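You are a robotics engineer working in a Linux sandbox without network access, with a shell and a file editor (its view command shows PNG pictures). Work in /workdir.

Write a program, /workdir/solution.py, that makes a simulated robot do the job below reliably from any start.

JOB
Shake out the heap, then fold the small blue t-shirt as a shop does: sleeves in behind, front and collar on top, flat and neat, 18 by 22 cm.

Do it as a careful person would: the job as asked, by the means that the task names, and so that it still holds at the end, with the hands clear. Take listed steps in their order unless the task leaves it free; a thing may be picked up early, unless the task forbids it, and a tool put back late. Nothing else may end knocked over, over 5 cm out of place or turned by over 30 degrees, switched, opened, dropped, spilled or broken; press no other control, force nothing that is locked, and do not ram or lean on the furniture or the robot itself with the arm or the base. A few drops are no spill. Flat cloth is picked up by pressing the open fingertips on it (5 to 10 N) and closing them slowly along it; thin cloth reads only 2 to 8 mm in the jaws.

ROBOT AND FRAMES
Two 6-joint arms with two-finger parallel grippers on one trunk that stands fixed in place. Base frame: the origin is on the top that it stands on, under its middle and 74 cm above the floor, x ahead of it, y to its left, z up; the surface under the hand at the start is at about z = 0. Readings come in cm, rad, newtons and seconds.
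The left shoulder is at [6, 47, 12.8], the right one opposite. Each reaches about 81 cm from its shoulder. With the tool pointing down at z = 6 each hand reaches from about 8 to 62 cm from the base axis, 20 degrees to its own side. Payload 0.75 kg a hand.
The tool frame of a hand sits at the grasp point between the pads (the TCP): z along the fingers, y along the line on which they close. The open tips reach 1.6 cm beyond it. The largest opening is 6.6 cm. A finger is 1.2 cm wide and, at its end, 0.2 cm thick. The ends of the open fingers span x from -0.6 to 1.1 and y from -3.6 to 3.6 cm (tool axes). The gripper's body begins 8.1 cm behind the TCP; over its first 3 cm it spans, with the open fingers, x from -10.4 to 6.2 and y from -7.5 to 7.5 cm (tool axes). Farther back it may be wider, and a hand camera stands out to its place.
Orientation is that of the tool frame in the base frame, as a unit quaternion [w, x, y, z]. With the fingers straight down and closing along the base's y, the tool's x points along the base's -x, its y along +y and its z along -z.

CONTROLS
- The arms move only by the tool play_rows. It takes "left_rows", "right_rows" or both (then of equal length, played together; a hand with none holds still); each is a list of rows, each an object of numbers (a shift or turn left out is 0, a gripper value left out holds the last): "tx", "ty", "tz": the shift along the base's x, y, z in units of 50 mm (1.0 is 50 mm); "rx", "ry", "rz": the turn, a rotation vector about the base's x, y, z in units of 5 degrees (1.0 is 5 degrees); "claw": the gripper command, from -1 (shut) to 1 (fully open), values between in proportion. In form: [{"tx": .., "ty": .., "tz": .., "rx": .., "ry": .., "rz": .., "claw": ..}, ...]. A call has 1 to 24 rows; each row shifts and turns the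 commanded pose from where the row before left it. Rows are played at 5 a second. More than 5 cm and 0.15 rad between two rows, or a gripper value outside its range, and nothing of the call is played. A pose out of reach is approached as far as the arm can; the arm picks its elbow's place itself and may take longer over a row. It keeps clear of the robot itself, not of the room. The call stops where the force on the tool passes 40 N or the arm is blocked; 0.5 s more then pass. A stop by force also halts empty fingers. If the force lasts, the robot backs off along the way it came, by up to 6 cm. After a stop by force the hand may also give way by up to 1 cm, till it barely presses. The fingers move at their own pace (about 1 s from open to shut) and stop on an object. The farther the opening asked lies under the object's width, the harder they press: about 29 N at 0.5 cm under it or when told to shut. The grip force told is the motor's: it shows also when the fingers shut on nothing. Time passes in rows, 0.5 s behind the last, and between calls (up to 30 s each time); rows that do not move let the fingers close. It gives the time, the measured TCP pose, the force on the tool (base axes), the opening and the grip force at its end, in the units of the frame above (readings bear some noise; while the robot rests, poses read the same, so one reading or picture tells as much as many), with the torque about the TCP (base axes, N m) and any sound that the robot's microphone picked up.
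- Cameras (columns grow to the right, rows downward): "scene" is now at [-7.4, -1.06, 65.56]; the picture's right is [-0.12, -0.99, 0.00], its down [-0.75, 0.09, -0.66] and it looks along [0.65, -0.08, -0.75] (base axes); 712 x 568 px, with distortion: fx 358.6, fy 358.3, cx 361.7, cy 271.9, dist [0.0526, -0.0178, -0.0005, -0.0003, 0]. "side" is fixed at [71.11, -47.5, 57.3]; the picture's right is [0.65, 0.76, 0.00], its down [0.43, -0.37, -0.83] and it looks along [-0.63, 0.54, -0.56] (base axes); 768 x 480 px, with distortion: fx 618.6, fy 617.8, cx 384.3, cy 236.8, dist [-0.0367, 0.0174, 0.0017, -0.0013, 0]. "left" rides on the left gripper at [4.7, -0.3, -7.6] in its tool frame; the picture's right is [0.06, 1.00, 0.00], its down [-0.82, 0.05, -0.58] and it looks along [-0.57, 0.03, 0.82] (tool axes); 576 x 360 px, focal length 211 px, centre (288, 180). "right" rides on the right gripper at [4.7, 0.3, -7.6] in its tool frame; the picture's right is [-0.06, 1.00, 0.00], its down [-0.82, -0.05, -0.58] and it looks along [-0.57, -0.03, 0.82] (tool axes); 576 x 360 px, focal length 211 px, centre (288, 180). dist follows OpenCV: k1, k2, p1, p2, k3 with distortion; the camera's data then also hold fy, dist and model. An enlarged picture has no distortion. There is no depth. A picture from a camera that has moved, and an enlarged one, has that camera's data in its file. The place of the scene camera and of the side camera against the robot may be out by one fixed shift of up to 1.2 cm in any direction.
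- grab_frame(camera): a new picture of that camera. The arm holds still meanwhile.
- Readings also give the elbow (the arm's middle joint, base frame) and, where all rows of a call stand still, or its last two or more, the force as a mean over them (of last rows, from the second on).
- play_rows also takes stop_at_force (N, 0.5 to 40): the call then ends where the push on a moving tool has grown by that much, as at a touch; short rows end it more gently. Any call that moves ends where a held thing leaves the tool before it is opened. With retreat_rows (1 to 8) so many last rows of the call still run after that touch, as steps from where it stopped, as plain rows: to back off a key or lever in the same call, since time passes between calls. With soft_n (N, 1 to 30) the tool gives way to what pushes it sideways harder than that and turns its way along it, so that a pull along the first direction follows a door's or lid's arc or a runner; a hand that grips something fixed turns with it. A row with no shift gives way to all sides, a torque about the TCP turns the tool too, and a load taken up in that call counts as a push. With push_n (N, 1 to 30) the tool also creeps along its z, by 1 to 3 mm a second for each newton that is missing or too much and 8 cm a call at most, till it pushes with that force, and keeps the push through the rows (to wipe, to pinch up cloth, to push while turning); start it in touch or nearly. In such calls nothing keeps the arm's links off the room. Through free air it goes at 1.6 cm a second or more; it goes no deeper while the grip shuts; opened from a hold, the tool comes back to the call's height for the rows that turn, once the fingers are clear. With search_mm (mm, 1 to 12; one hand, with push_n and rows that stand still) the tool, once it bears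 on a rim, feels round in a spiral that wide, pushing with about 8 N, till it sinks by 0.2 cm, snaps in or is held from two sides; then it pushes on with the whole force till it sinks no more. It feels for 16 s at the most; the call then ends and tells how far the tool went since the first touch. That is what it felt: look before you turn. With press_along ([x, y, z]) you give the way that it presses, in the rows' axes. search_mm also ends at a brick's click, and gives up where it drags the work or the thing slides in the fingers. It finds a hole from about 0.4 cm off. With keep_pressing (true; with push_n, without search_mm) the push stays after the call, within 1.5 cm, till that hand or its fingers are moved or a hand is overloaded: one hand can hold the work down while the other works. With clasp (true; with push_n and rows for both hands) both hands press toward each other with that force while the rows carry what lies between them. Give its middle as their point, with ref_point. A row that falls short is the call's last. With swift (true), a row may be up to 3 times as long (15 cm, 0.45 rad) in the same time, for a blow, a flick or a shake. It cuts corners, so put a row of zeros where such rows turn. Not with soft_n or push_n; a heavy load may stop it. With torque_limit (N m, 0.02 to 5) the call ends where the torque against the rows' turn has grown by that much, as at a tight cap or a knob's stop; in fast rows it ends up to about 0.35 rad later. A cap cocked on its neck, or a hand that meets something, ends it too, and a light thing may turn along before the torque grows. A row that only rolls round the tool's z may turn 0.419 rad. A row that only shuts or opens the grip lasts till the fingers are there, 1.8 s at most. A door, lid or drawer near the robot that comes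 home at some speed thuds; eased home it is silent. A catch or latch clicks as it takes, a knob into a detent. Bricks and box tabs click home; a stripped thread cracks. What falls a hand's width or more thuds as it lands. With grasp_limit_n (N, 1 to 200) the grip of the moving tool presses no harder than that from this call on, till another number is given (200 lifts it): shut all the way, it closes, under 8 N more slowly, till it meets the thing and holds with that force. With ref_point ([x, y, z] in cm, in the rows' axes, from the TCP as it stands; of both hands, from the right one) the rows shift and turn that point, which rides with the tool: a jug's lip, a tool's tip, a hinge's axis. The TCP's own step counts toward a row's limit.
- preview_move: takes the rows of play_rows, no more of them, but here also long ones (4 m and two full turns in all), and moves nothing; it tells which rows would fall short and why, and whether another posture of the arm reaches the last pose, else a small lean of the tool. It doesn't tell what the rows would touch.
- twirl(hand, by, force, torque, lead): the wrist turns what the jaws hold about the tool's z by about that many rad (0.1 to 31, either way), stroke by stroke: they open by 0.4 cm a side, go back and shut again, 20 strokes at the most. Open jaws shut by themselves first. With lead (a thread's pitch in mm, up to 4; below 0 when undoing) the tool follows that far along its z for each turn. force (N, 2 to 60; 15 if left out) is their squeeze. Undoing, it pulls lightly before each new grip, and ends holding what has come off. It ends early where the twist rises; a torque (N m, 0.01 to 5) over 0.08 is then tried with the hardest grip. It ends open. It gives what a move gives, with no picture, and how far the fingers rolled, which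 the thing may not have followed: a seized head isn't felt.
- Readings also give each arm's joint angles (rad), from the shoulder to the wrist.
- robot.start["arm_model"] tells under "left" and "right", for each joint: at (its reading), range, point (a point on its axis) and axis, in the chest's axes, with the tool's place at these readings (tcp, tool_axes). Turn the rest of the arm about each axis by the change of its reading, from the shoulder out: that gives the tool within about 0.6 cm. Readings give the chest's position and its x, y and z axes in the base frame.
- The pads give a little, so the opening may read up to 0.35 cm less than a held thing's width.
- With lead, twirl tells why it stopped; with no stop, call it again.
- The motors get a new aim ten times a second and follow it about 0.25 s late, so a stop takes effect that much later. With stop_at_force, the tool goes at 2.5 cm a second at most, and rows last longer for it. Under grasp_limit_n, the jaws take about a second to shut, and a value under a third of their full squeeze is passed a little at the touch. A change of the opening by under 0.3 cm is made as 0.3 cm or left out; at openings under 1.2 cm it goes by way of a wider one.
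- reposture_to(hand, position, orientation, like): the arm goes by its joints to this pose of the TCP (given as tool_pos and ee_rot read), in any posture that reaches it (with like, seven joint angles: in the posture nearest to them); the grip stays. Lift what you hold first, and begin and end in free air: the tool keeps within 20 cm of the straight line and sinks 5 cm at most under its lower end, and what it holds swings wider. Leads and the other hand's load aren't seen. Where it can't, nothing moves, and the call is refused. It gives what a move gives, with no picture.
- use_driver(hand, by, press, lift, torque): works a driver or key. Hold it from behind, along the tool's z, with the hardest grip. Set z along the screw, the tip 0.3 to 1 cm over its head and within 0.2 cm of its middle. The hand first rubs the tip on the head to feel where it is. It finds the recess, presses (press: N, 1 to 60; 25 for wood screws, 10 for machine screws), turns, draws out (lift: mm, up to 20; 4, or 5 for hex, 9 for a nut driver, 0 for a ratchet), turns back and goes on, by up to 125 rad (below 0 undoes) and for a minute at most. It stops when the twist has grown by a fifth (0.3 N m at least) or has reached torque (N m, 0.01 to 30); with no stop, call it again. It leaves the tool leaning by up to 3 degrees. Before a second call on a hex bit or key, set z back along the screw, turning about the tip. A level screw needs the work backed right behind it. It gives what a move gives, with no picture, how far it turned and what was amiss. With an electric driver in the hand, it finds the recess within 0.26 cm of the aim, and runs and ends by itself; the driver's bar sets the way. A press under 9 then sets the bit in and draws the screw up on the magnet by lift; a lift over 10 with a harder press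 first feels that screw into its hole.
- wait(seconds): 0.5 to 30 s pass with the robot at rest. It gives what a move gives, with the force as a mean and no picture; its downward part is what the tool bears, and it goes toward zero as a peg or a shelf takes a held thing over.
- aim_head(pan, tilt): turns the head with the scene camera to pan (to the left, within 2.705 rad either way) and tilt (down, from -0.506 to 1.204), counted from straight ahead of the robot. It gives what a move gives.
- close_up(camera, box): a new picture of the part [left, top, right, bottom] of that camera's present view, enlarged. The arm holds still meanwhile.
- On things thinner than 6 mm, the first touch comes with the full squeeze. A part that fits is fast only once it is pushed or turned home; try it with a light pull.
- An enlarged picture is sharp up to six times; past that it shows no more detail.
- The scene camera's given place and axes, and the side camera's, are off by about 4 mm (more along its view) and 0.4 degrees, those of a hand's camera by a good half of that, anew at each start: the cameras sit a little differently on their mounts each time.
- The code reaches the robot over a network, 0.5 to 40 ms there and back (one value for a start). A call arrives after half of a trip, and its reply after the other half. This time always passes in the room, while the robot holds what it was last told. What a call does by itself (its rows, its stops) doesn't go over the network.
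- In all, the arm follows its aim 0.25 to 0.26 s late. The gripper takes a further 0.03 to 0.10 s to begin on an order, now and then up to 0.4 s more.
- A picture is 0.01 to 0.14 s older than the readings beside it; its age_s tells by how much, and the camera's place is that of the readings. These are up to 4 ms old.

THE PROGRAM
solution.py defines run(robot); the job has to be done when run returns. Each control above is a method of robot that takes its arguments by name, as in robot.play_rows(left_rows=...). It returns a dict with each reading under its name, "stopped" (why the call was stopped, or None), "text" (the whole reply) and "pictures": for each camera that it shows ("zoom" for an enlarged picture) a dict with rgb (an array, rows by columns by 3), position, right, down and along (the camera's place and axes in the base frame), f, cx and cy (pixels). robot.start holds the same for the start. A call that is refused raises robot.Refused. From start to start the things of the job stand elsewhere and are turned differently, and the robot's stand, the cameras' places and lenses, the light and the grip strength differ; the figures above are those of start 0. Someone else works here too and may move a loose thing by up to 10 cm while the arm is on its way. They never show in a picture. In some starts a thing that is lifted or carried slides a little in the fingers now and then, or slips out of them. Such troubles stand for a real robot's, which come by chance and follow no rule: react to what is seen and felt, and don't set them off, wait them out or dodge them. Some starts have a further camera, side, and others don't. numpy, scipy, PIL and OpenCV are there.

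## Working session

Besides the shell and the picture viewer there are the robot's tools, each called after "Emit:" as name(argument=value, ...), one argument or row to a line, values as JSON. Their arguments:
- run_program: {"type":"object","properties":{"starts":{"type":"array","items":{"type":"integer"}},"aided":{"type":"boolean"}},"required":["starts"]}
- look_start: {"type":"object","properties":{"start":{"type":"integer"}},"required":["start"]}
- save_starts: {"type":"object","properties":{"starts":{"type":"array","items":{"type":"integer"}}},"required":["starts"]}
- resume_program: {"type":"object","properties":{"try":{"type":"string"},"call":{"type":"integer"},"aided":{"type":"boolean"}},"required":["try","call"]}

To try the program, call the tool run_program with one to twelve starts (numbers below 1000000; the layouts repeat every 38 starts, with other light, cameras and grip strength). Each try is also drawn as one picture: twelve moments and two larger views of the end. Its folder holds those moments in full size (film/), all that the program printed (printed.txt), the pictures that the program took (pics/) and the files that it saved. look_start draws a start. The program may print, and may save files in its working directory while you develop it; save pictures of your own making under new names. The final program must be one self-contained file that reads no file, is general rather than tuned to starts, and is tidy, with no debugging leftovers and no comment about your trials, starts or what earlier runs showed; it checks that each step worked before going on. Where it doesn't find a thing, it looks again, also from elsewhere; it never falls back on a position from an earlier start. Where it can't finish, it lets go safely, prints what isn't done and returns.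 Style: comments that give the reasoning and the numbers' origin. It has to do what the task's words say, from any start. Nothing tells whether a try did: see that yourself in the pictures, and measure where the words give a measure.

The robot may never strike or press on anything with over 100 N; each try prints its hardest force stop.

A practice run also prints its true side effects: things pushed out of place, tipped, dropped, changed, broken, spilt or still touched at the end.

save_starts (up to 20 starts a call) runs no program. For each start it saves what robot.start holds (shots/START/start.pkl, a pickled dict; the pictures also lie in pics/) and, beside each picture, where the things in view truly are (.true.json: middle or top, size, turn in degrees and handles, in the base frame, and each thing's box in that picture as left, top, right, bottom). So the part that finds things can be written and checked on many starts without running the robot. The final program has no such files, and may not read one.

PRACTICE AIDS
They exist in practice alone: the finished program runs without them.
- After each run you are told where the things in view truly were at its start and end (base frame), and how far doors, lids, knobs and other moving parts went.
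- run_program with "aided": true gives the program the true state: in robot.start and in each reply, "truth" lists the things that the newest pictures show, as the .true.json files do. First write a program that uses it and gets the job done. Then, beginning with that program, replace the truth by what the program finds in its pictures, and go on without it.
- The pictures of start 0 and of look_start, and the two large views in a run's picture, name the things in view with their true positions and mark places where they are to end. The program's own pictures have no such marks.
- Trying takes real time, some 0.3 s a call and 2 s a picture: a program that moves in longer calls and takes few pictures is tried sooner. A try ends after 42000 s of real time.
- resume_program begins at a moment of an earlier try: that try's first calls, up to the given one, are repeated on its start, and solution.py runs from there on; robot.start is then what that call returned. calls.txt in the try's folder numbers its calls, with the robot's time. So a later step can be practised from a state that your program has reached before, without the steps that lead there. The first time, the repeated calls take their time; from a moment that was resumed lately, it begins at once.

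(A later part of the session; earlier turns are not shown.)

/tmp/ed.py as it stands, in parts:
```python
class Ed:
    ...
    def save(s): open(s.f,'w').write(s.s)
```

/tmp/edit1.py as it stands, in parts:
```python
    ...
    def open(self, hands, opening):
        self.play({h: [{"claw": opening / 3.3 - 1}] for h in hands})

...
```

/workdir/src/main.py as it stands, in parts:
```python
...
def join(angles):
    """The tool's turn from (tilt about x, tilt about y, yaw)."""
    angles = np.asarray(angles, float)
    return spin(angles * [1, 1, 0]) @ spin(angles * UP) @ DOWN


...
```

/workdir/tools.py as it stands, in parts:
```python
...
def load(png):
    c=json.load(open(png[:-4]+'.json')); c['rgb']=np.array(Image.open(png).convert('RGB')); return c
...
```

View /workdir/v/steps.png

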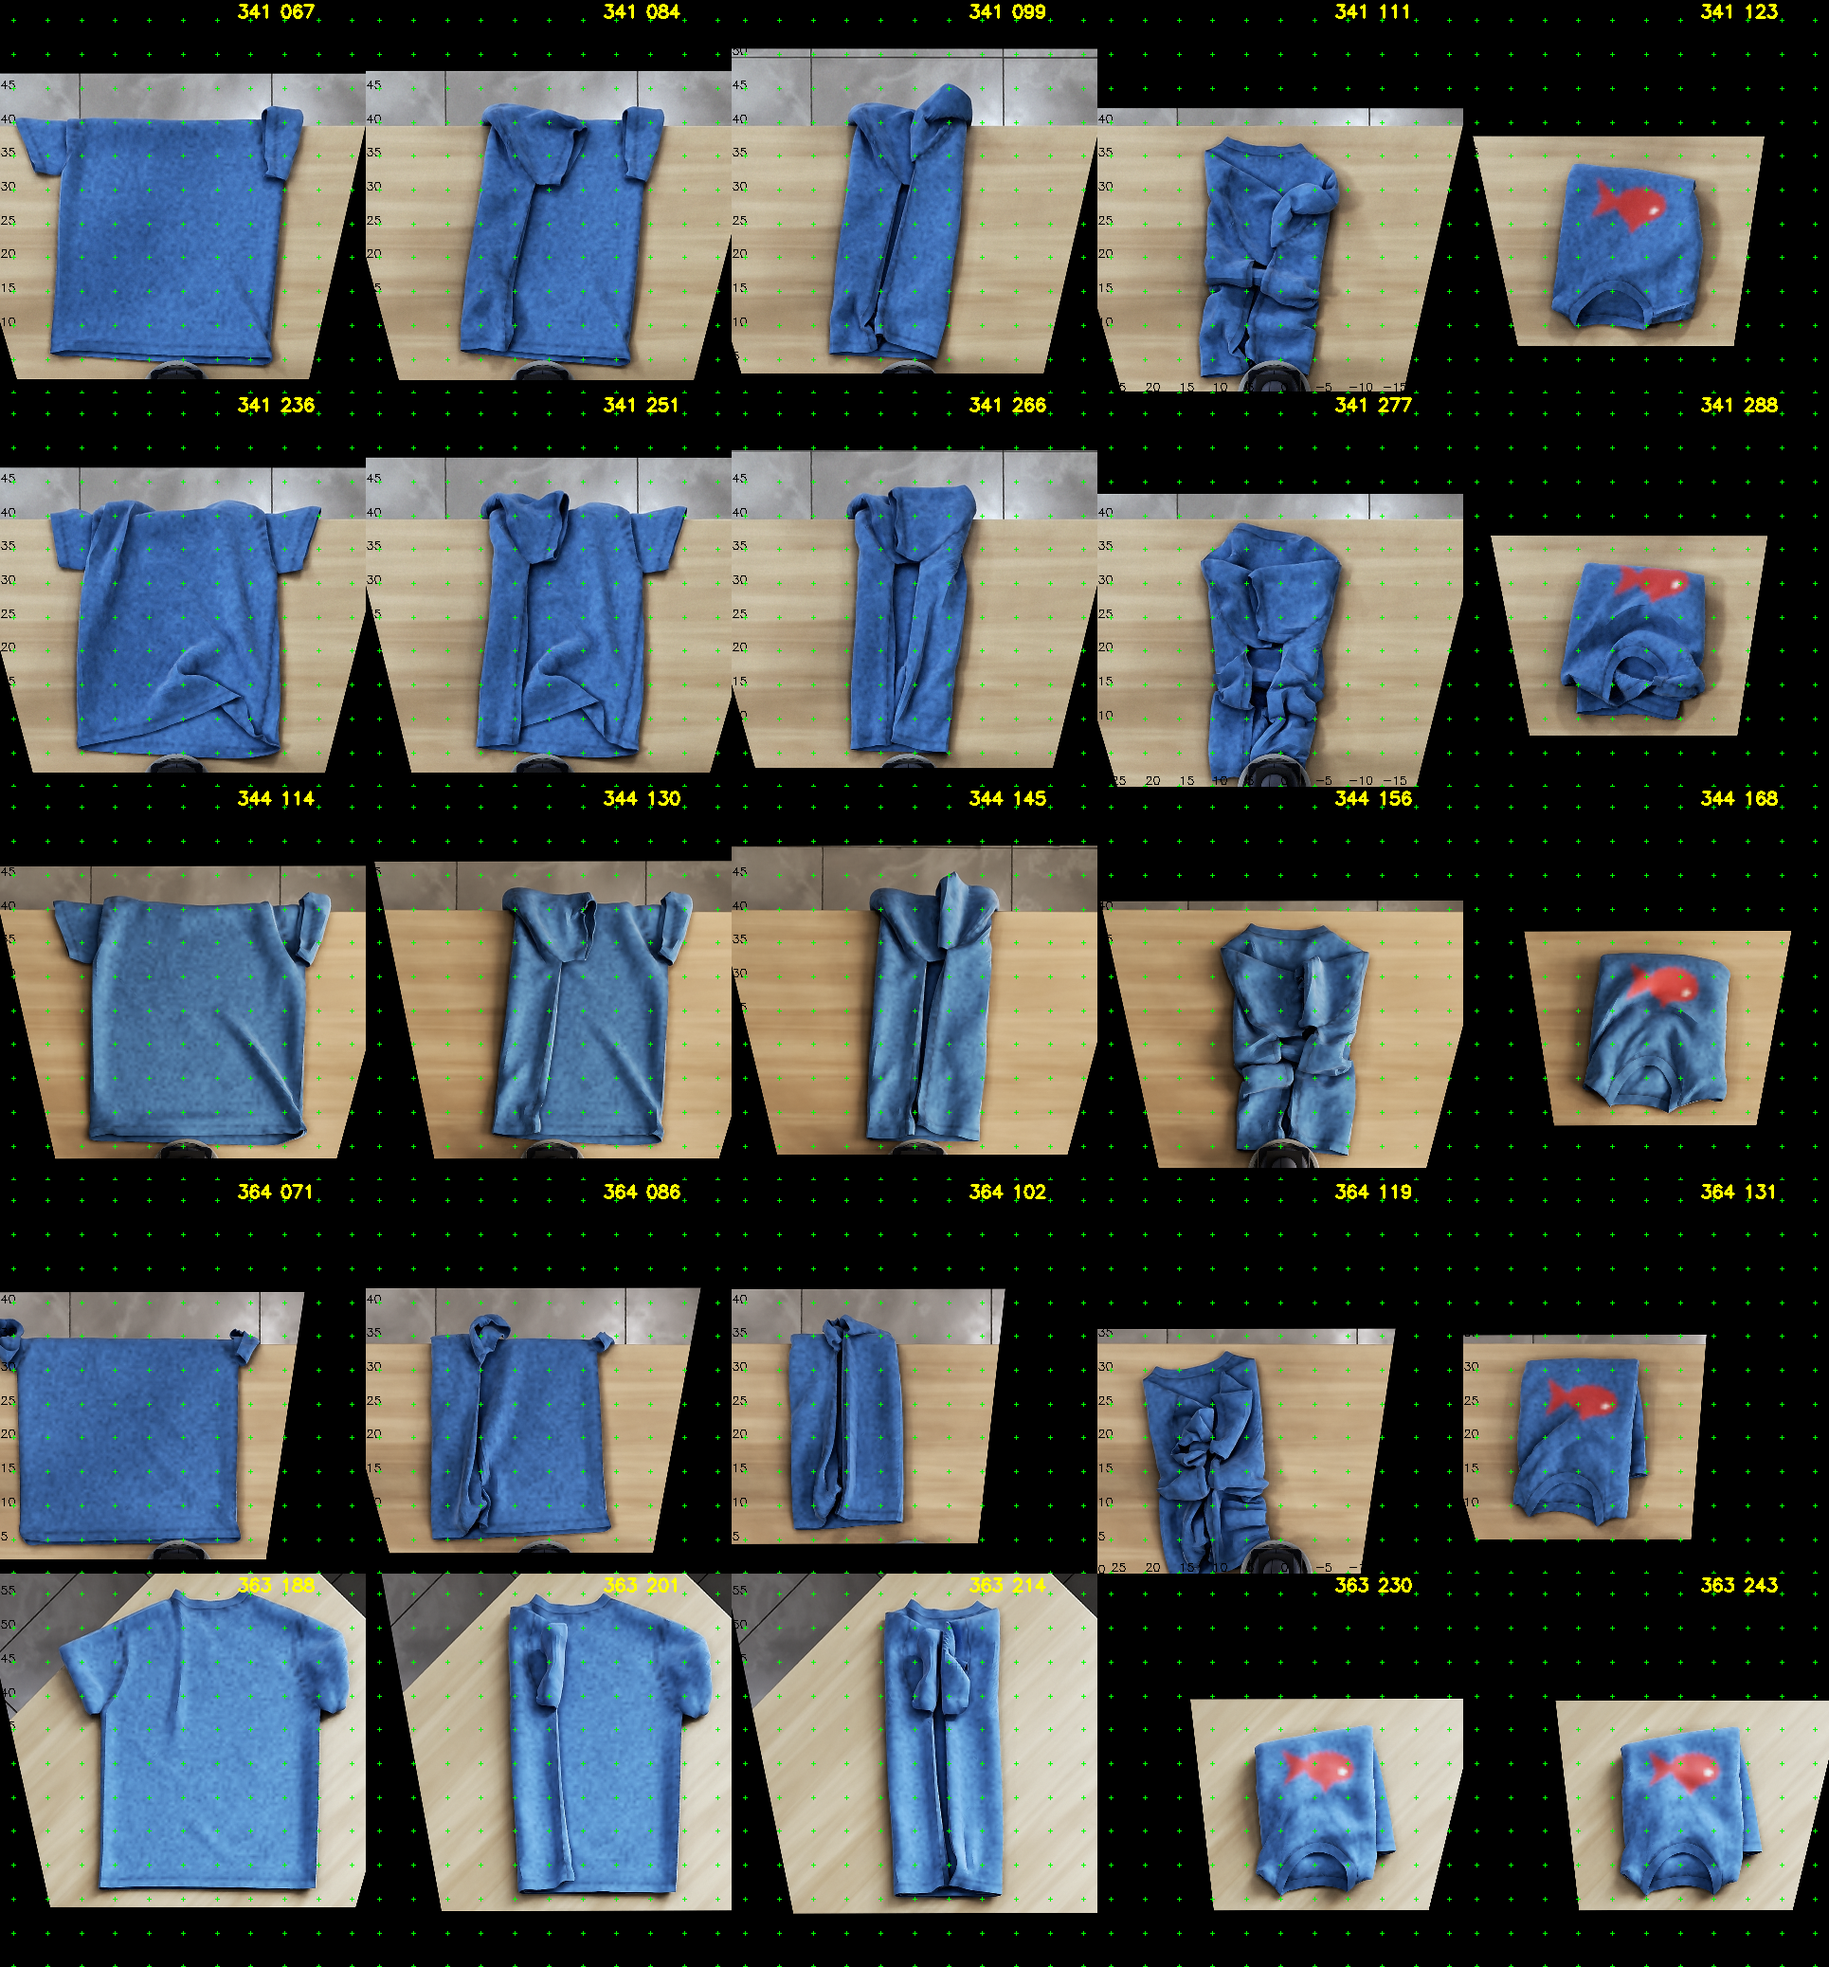

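```bash
cd /workdir && grep -a 'across' runs/017_start*/log.txt | cut -c10-160; awk '/side done/{n++} n==2' runs/017_start363/log.txt | grep -av 'pic \|stops so far' | head -32 | cut -c1-200
cat > hangplot.py <<'EOF'
import pickle,numpy as np,cv2,sys
from PIL import Image
D=[d for d in pickle.load(open('hangset.pkl','rb')) if d['last']]
def ln(d):
    r=np.flatnonzero(d['cloth'].any(1)); return r[-1]*.2-2 if len(r) else 0
S=[d for d in D if ln(d)>35 and d['span']<33]
hh=lambda d:sorted(n for _,n in d['lab'])==['H1','H2']
S.sort(key=lambda d:(hh(d),d['byhem'],-max(x for x,_ in d['lab'])))
print(len(S),sum(map(hh,S)))
ims=[]
for d in S[:108]:
    im=np.zeros((290,300,3),np.uint8); n=min(len(d['cloth']),290)
    im[:n][d['cloth'][:n,::-1]]=(70,110,190) if hh(d) else (130,130,130); im[:n][d['front'][:n,::-1]]=(255,0,0)
    im=cv2.resize(im,None,fx=.52,fy=.52,interpolation=cv2.INTER_AREA)
    cv2.putText(im,' '.join(f'{n}+{x}' for x,n in d['lab'])+' %.0f'%d['span']+'h'*d['byhem'],(2,146),0,.42,(255,255,0),1); ims.append(im)
while len(ims)%12: ims.append(ims[0]*0)
Image.fromarray(np.vstack([np.hstack(ims[i:i+12]) for i in range(0,len(ims),12)])).save('v/hangset.png')
EOF
python3 hangplot.py
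```

```text
start341/log.txt:across: length 31.8 spots [[25.91, 8.45], [25.53, -7.4]] part 0.6 pull 20.2 hem [5.65, 3.2, 0.0]
start341/log.txt:across: length 33.23 spots [[24.63, 10.2], [25.55, -7.14]] part 0.03 pull 18.77 hem [5.52, 1.17, 0.0]
start344/log.txt:across: length 31.38 spots [[24.57, 9.66], [24.79, -8.59]] part -0.43 pull 20.07 hem [6.08, 0.2, 0.0]
start346/log.txt:across: length 44.99 spots [[38.72, 7.25], [39.61, -6.85]] part 0.6 pull 9.0 hem [4.4, 1.92, 0.0]
start351/log.txt:across: length 42.88 spots [[38.72, 6.85], [38.63, -6.72]] part 0.6 pull 3.2 hem [11.18, 3.68, 0.0]
start359/log.txt:across: length 42.77 spots [[37.91, 6.82], [38.09, -7.35]] part 0.6 pull 9.0 hem [4.33, 3.39, 0.0]
start363/log.txt:across: length 43.59 spots [[38.42, 5.67], [37.63, -6.39]] part 0.6 pull 4.46 hem [10.19, -3.86, 0.0]
start364/log.txt:across: length 24.98 spots [[18.35, 8.14], [20.24, -4.87]] part 0.6 pull 22.92 hem [7.96, 8.65, 0.0]
start365/log.txt:across: length 43.29 spots [[36.84, 8.17], [37.99, -7.41]] part 0.6 pull 8.49 hem [6.19, 2.13, 0.0]
start376/log.txt:across: length 36.32 spots [[30.85, 5.02], [30.54, -8.11]] part 0.6 pull 15.68 hem [5.14, 3.0, 0.0]
side done: width 16.49 stray 0.53 lines [8.13, 0.01] [-8.04, -0.01]
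pinch {'left': [50.7, 4.0], 'right': [51.1, -9.8]} cost 0
  turns {'left': [-23.0, -7.0, -73.0], 'right': [11.0, -6.0, 62.0]}
  to [50.65, 4.51, 4.0] [50.81, -10.89, 4.0]
  [199] t=272.0 rows=7 stop=None L [51.0, 5.1, 4.3] F[0.3, -0.5, 1.0] w4.2 g0.1 R [50.6, -11.5, 4.0] F[1.4, -0.3, 1.9] w4.17 g0.1
realign left [50.74, 3.97, 0.0] [-0.4, 0.6, 0.0] 0.93
realign right [51.06, -9.83, 0.0] [0.0, -0.4, 0.0] 0.87
  to [50.25, 5.11, 0.7] [50.81, -11.29, 0.7]
  [203] t=273.5 rows=3 stop=None L [50.1, 5.0, 0.6] F[0.8, -0.4, 1.2] w4.2 g0.2 R [50.5, -11.3, 0.8] F[0.0, -0.7, 2.7] w4.17 g0.1
  [204] t=277.4 rows=5 stop=None L [50.0, 4.4, 0.1] F[0.5, -1.6, 8.7] w0.27 g19.5 R [50.4, -10.8, 0.6] F[-0.1, 2.2, 9.0] w0.0 g25.0
EMPTY ['right']
  to [50.45, -10.82, 5.57]
  [205] t=278.7 rows=4 stop=None R [50.3, -11.6, 3.5] F[4.5, 3.0, -0.5] w4.83 g0.1
realign right [51.06, -9.83, 0.0] [1.0, -0.6, 0.0] 0.9
  to [51.14, -11.36, 0.7]
  [207] t=279.9 rows=3 stop=None R [51.2, -10.9, 2.4] F[-1.3, -0.2, 1.2] w4.83 g0.1
  [208] t=284.6 rows=8 stop=None R [51.2, -10.6, 0.7] F[1.4, 2.1, 4.1] w0.36 g19.9
across: length 43.59 spots [[38.42, 5.67], [37.63, -6.39]] part 0.6 pull 4.46 hem [10.19, -3.86, 0.0]
  to [12.98, 3.13, 2.12] [15.65, -11.3, 2.68]
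  [209] t=288.9 rows=17 stop=None L [13.4, 3.5, 1.9] F[0.1, -0.7, 2.4] w0.27 g20.0 R [15.8, -11.3, 2.9] F[0.3, 0.5, 1.9] w0.33 g18.7
  [210] t=290.0 rows=1 stop=None L [13.3, 3.5, 1.8] F[1.2, -0.3, 0.7] w2.97 g0.1 R [15.8, -11.4, 2.8] F[-0.5, -0.1, 1.0] w3.03 g0.0
  to [27.0, 35.0, 19.0] [27.0, -35.0, 19.0]
  [211] t=293.1 rows=12 stop=None L [26.4, 35.1, 18.7] F[-2.1, 0.9, -0.3] w2.97 g0.1 R [26.8, -35.1, 18.8] F[-2.3, -1.2, -2.1] w3.03 g0.0
place [11.5, -4.0, 0.0] 8.51 bias [-0.3, 1.2, 0.0]
look area 413.52 fish 30.24
BEFORE 19.14 22.66
  to [27.83, -4.59, 1.8]
  [214] t=295.5 rows=8 stop=None R [28.1, -4.6, 2.1] F[0.7, 0.4, 0.8] w5.01 g0.1
  [215] t=297.3 rows=6 stop=None R [28.1, -4.5, 1.1] F[-1.3, -2.0, 9.1] w5.04 g1.1
  to [28.1, -4.54, 9.13]
  [216] t=298.4 rows=3 stop=None R [28.0, -4.9, 6.2] F[0.0, 0.5, -3.1] w5.01 g0.0
  to [28.89, 1.5, 1.8] [29.75, -10.47, 1.8]
242 132
```

View /workdir/v/hangset.png

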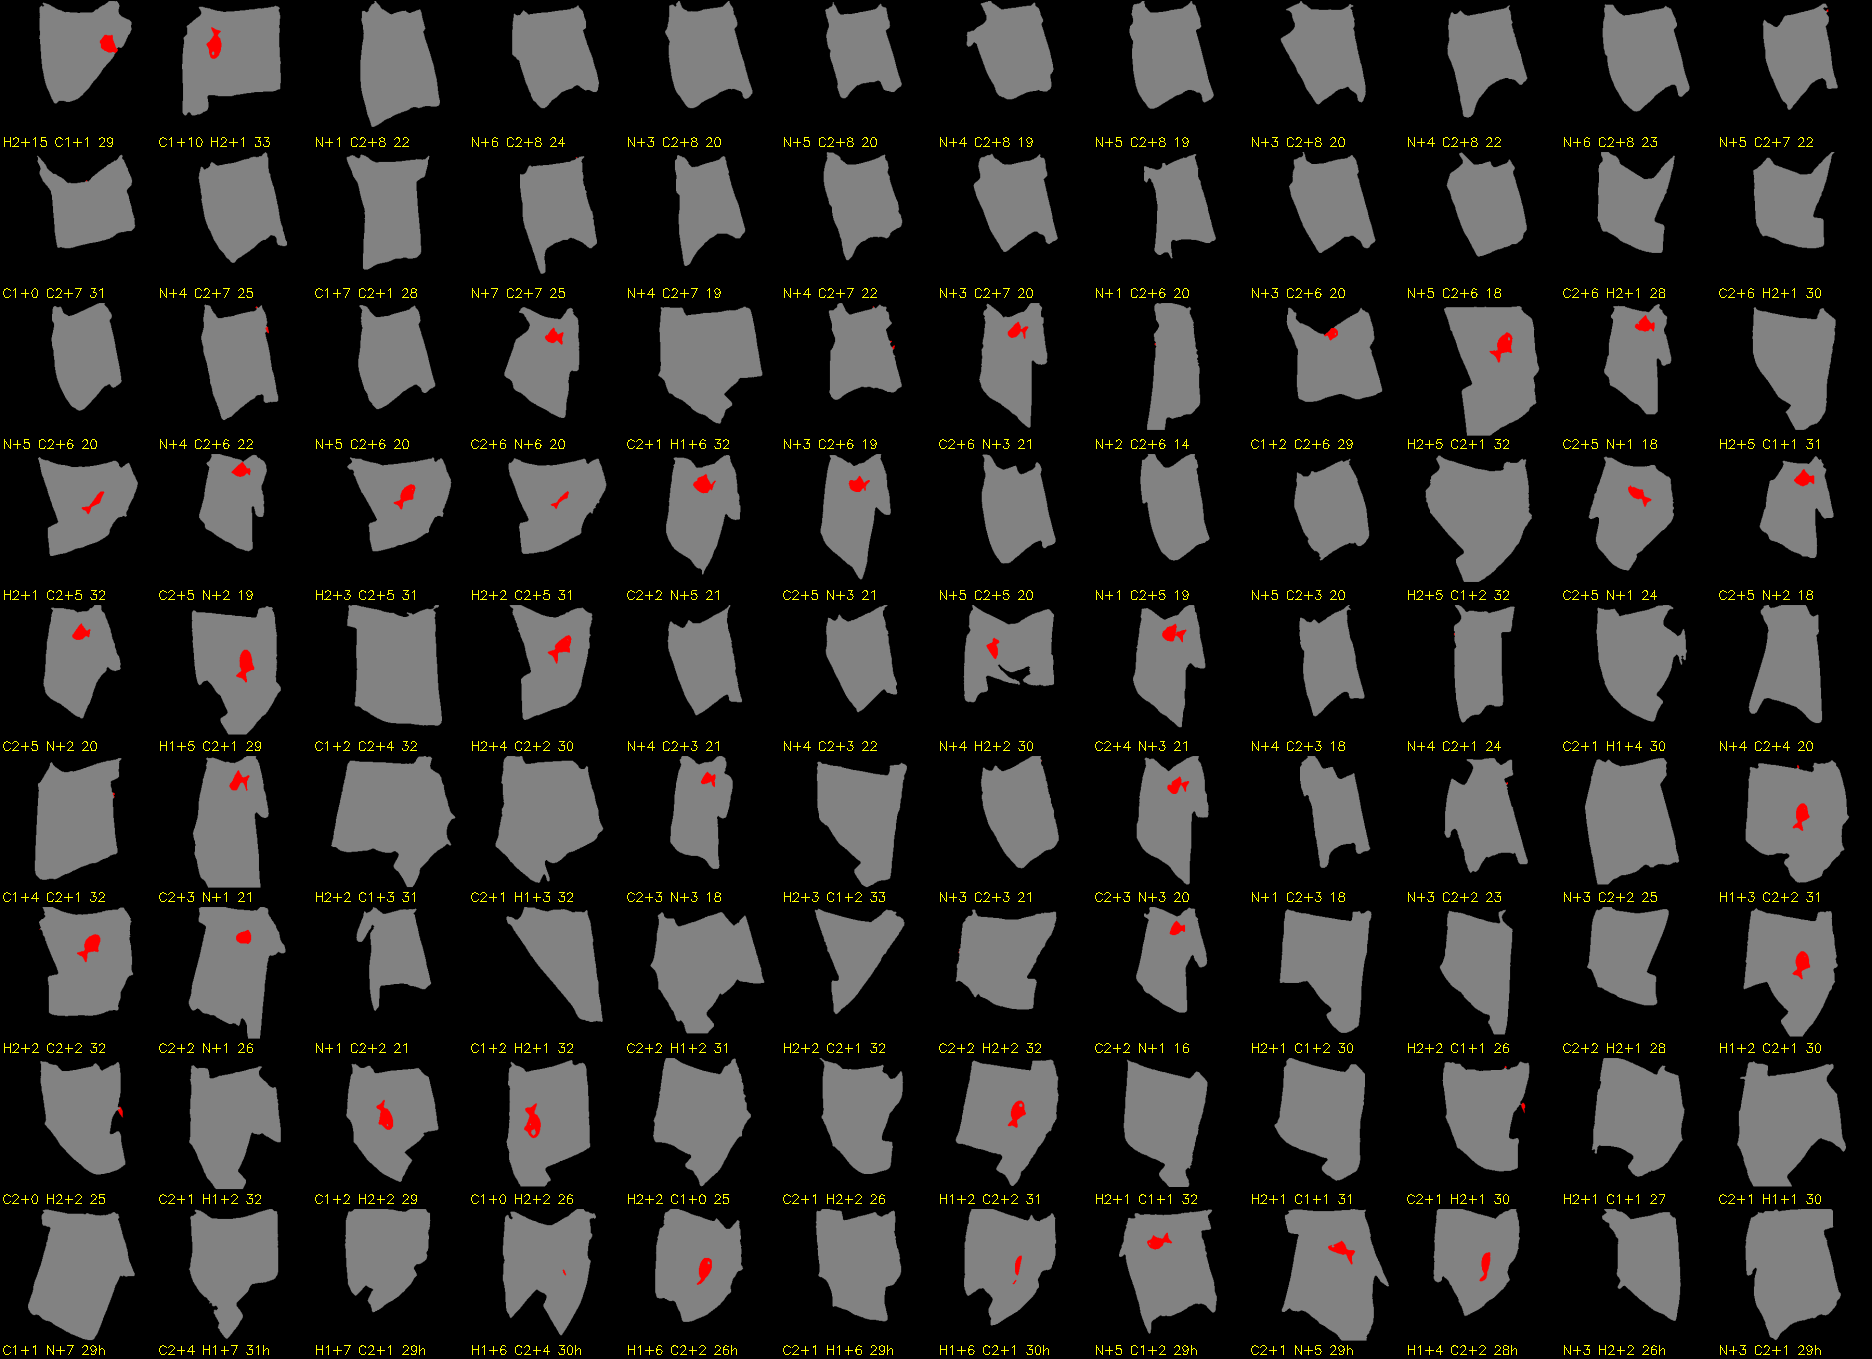

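```bash
cd /workdir && sed -i 's/for d in S\[:108\]/for d in S[108:228]/' hangplot.py && python3 hangplot.py
```

```text
242 132
```

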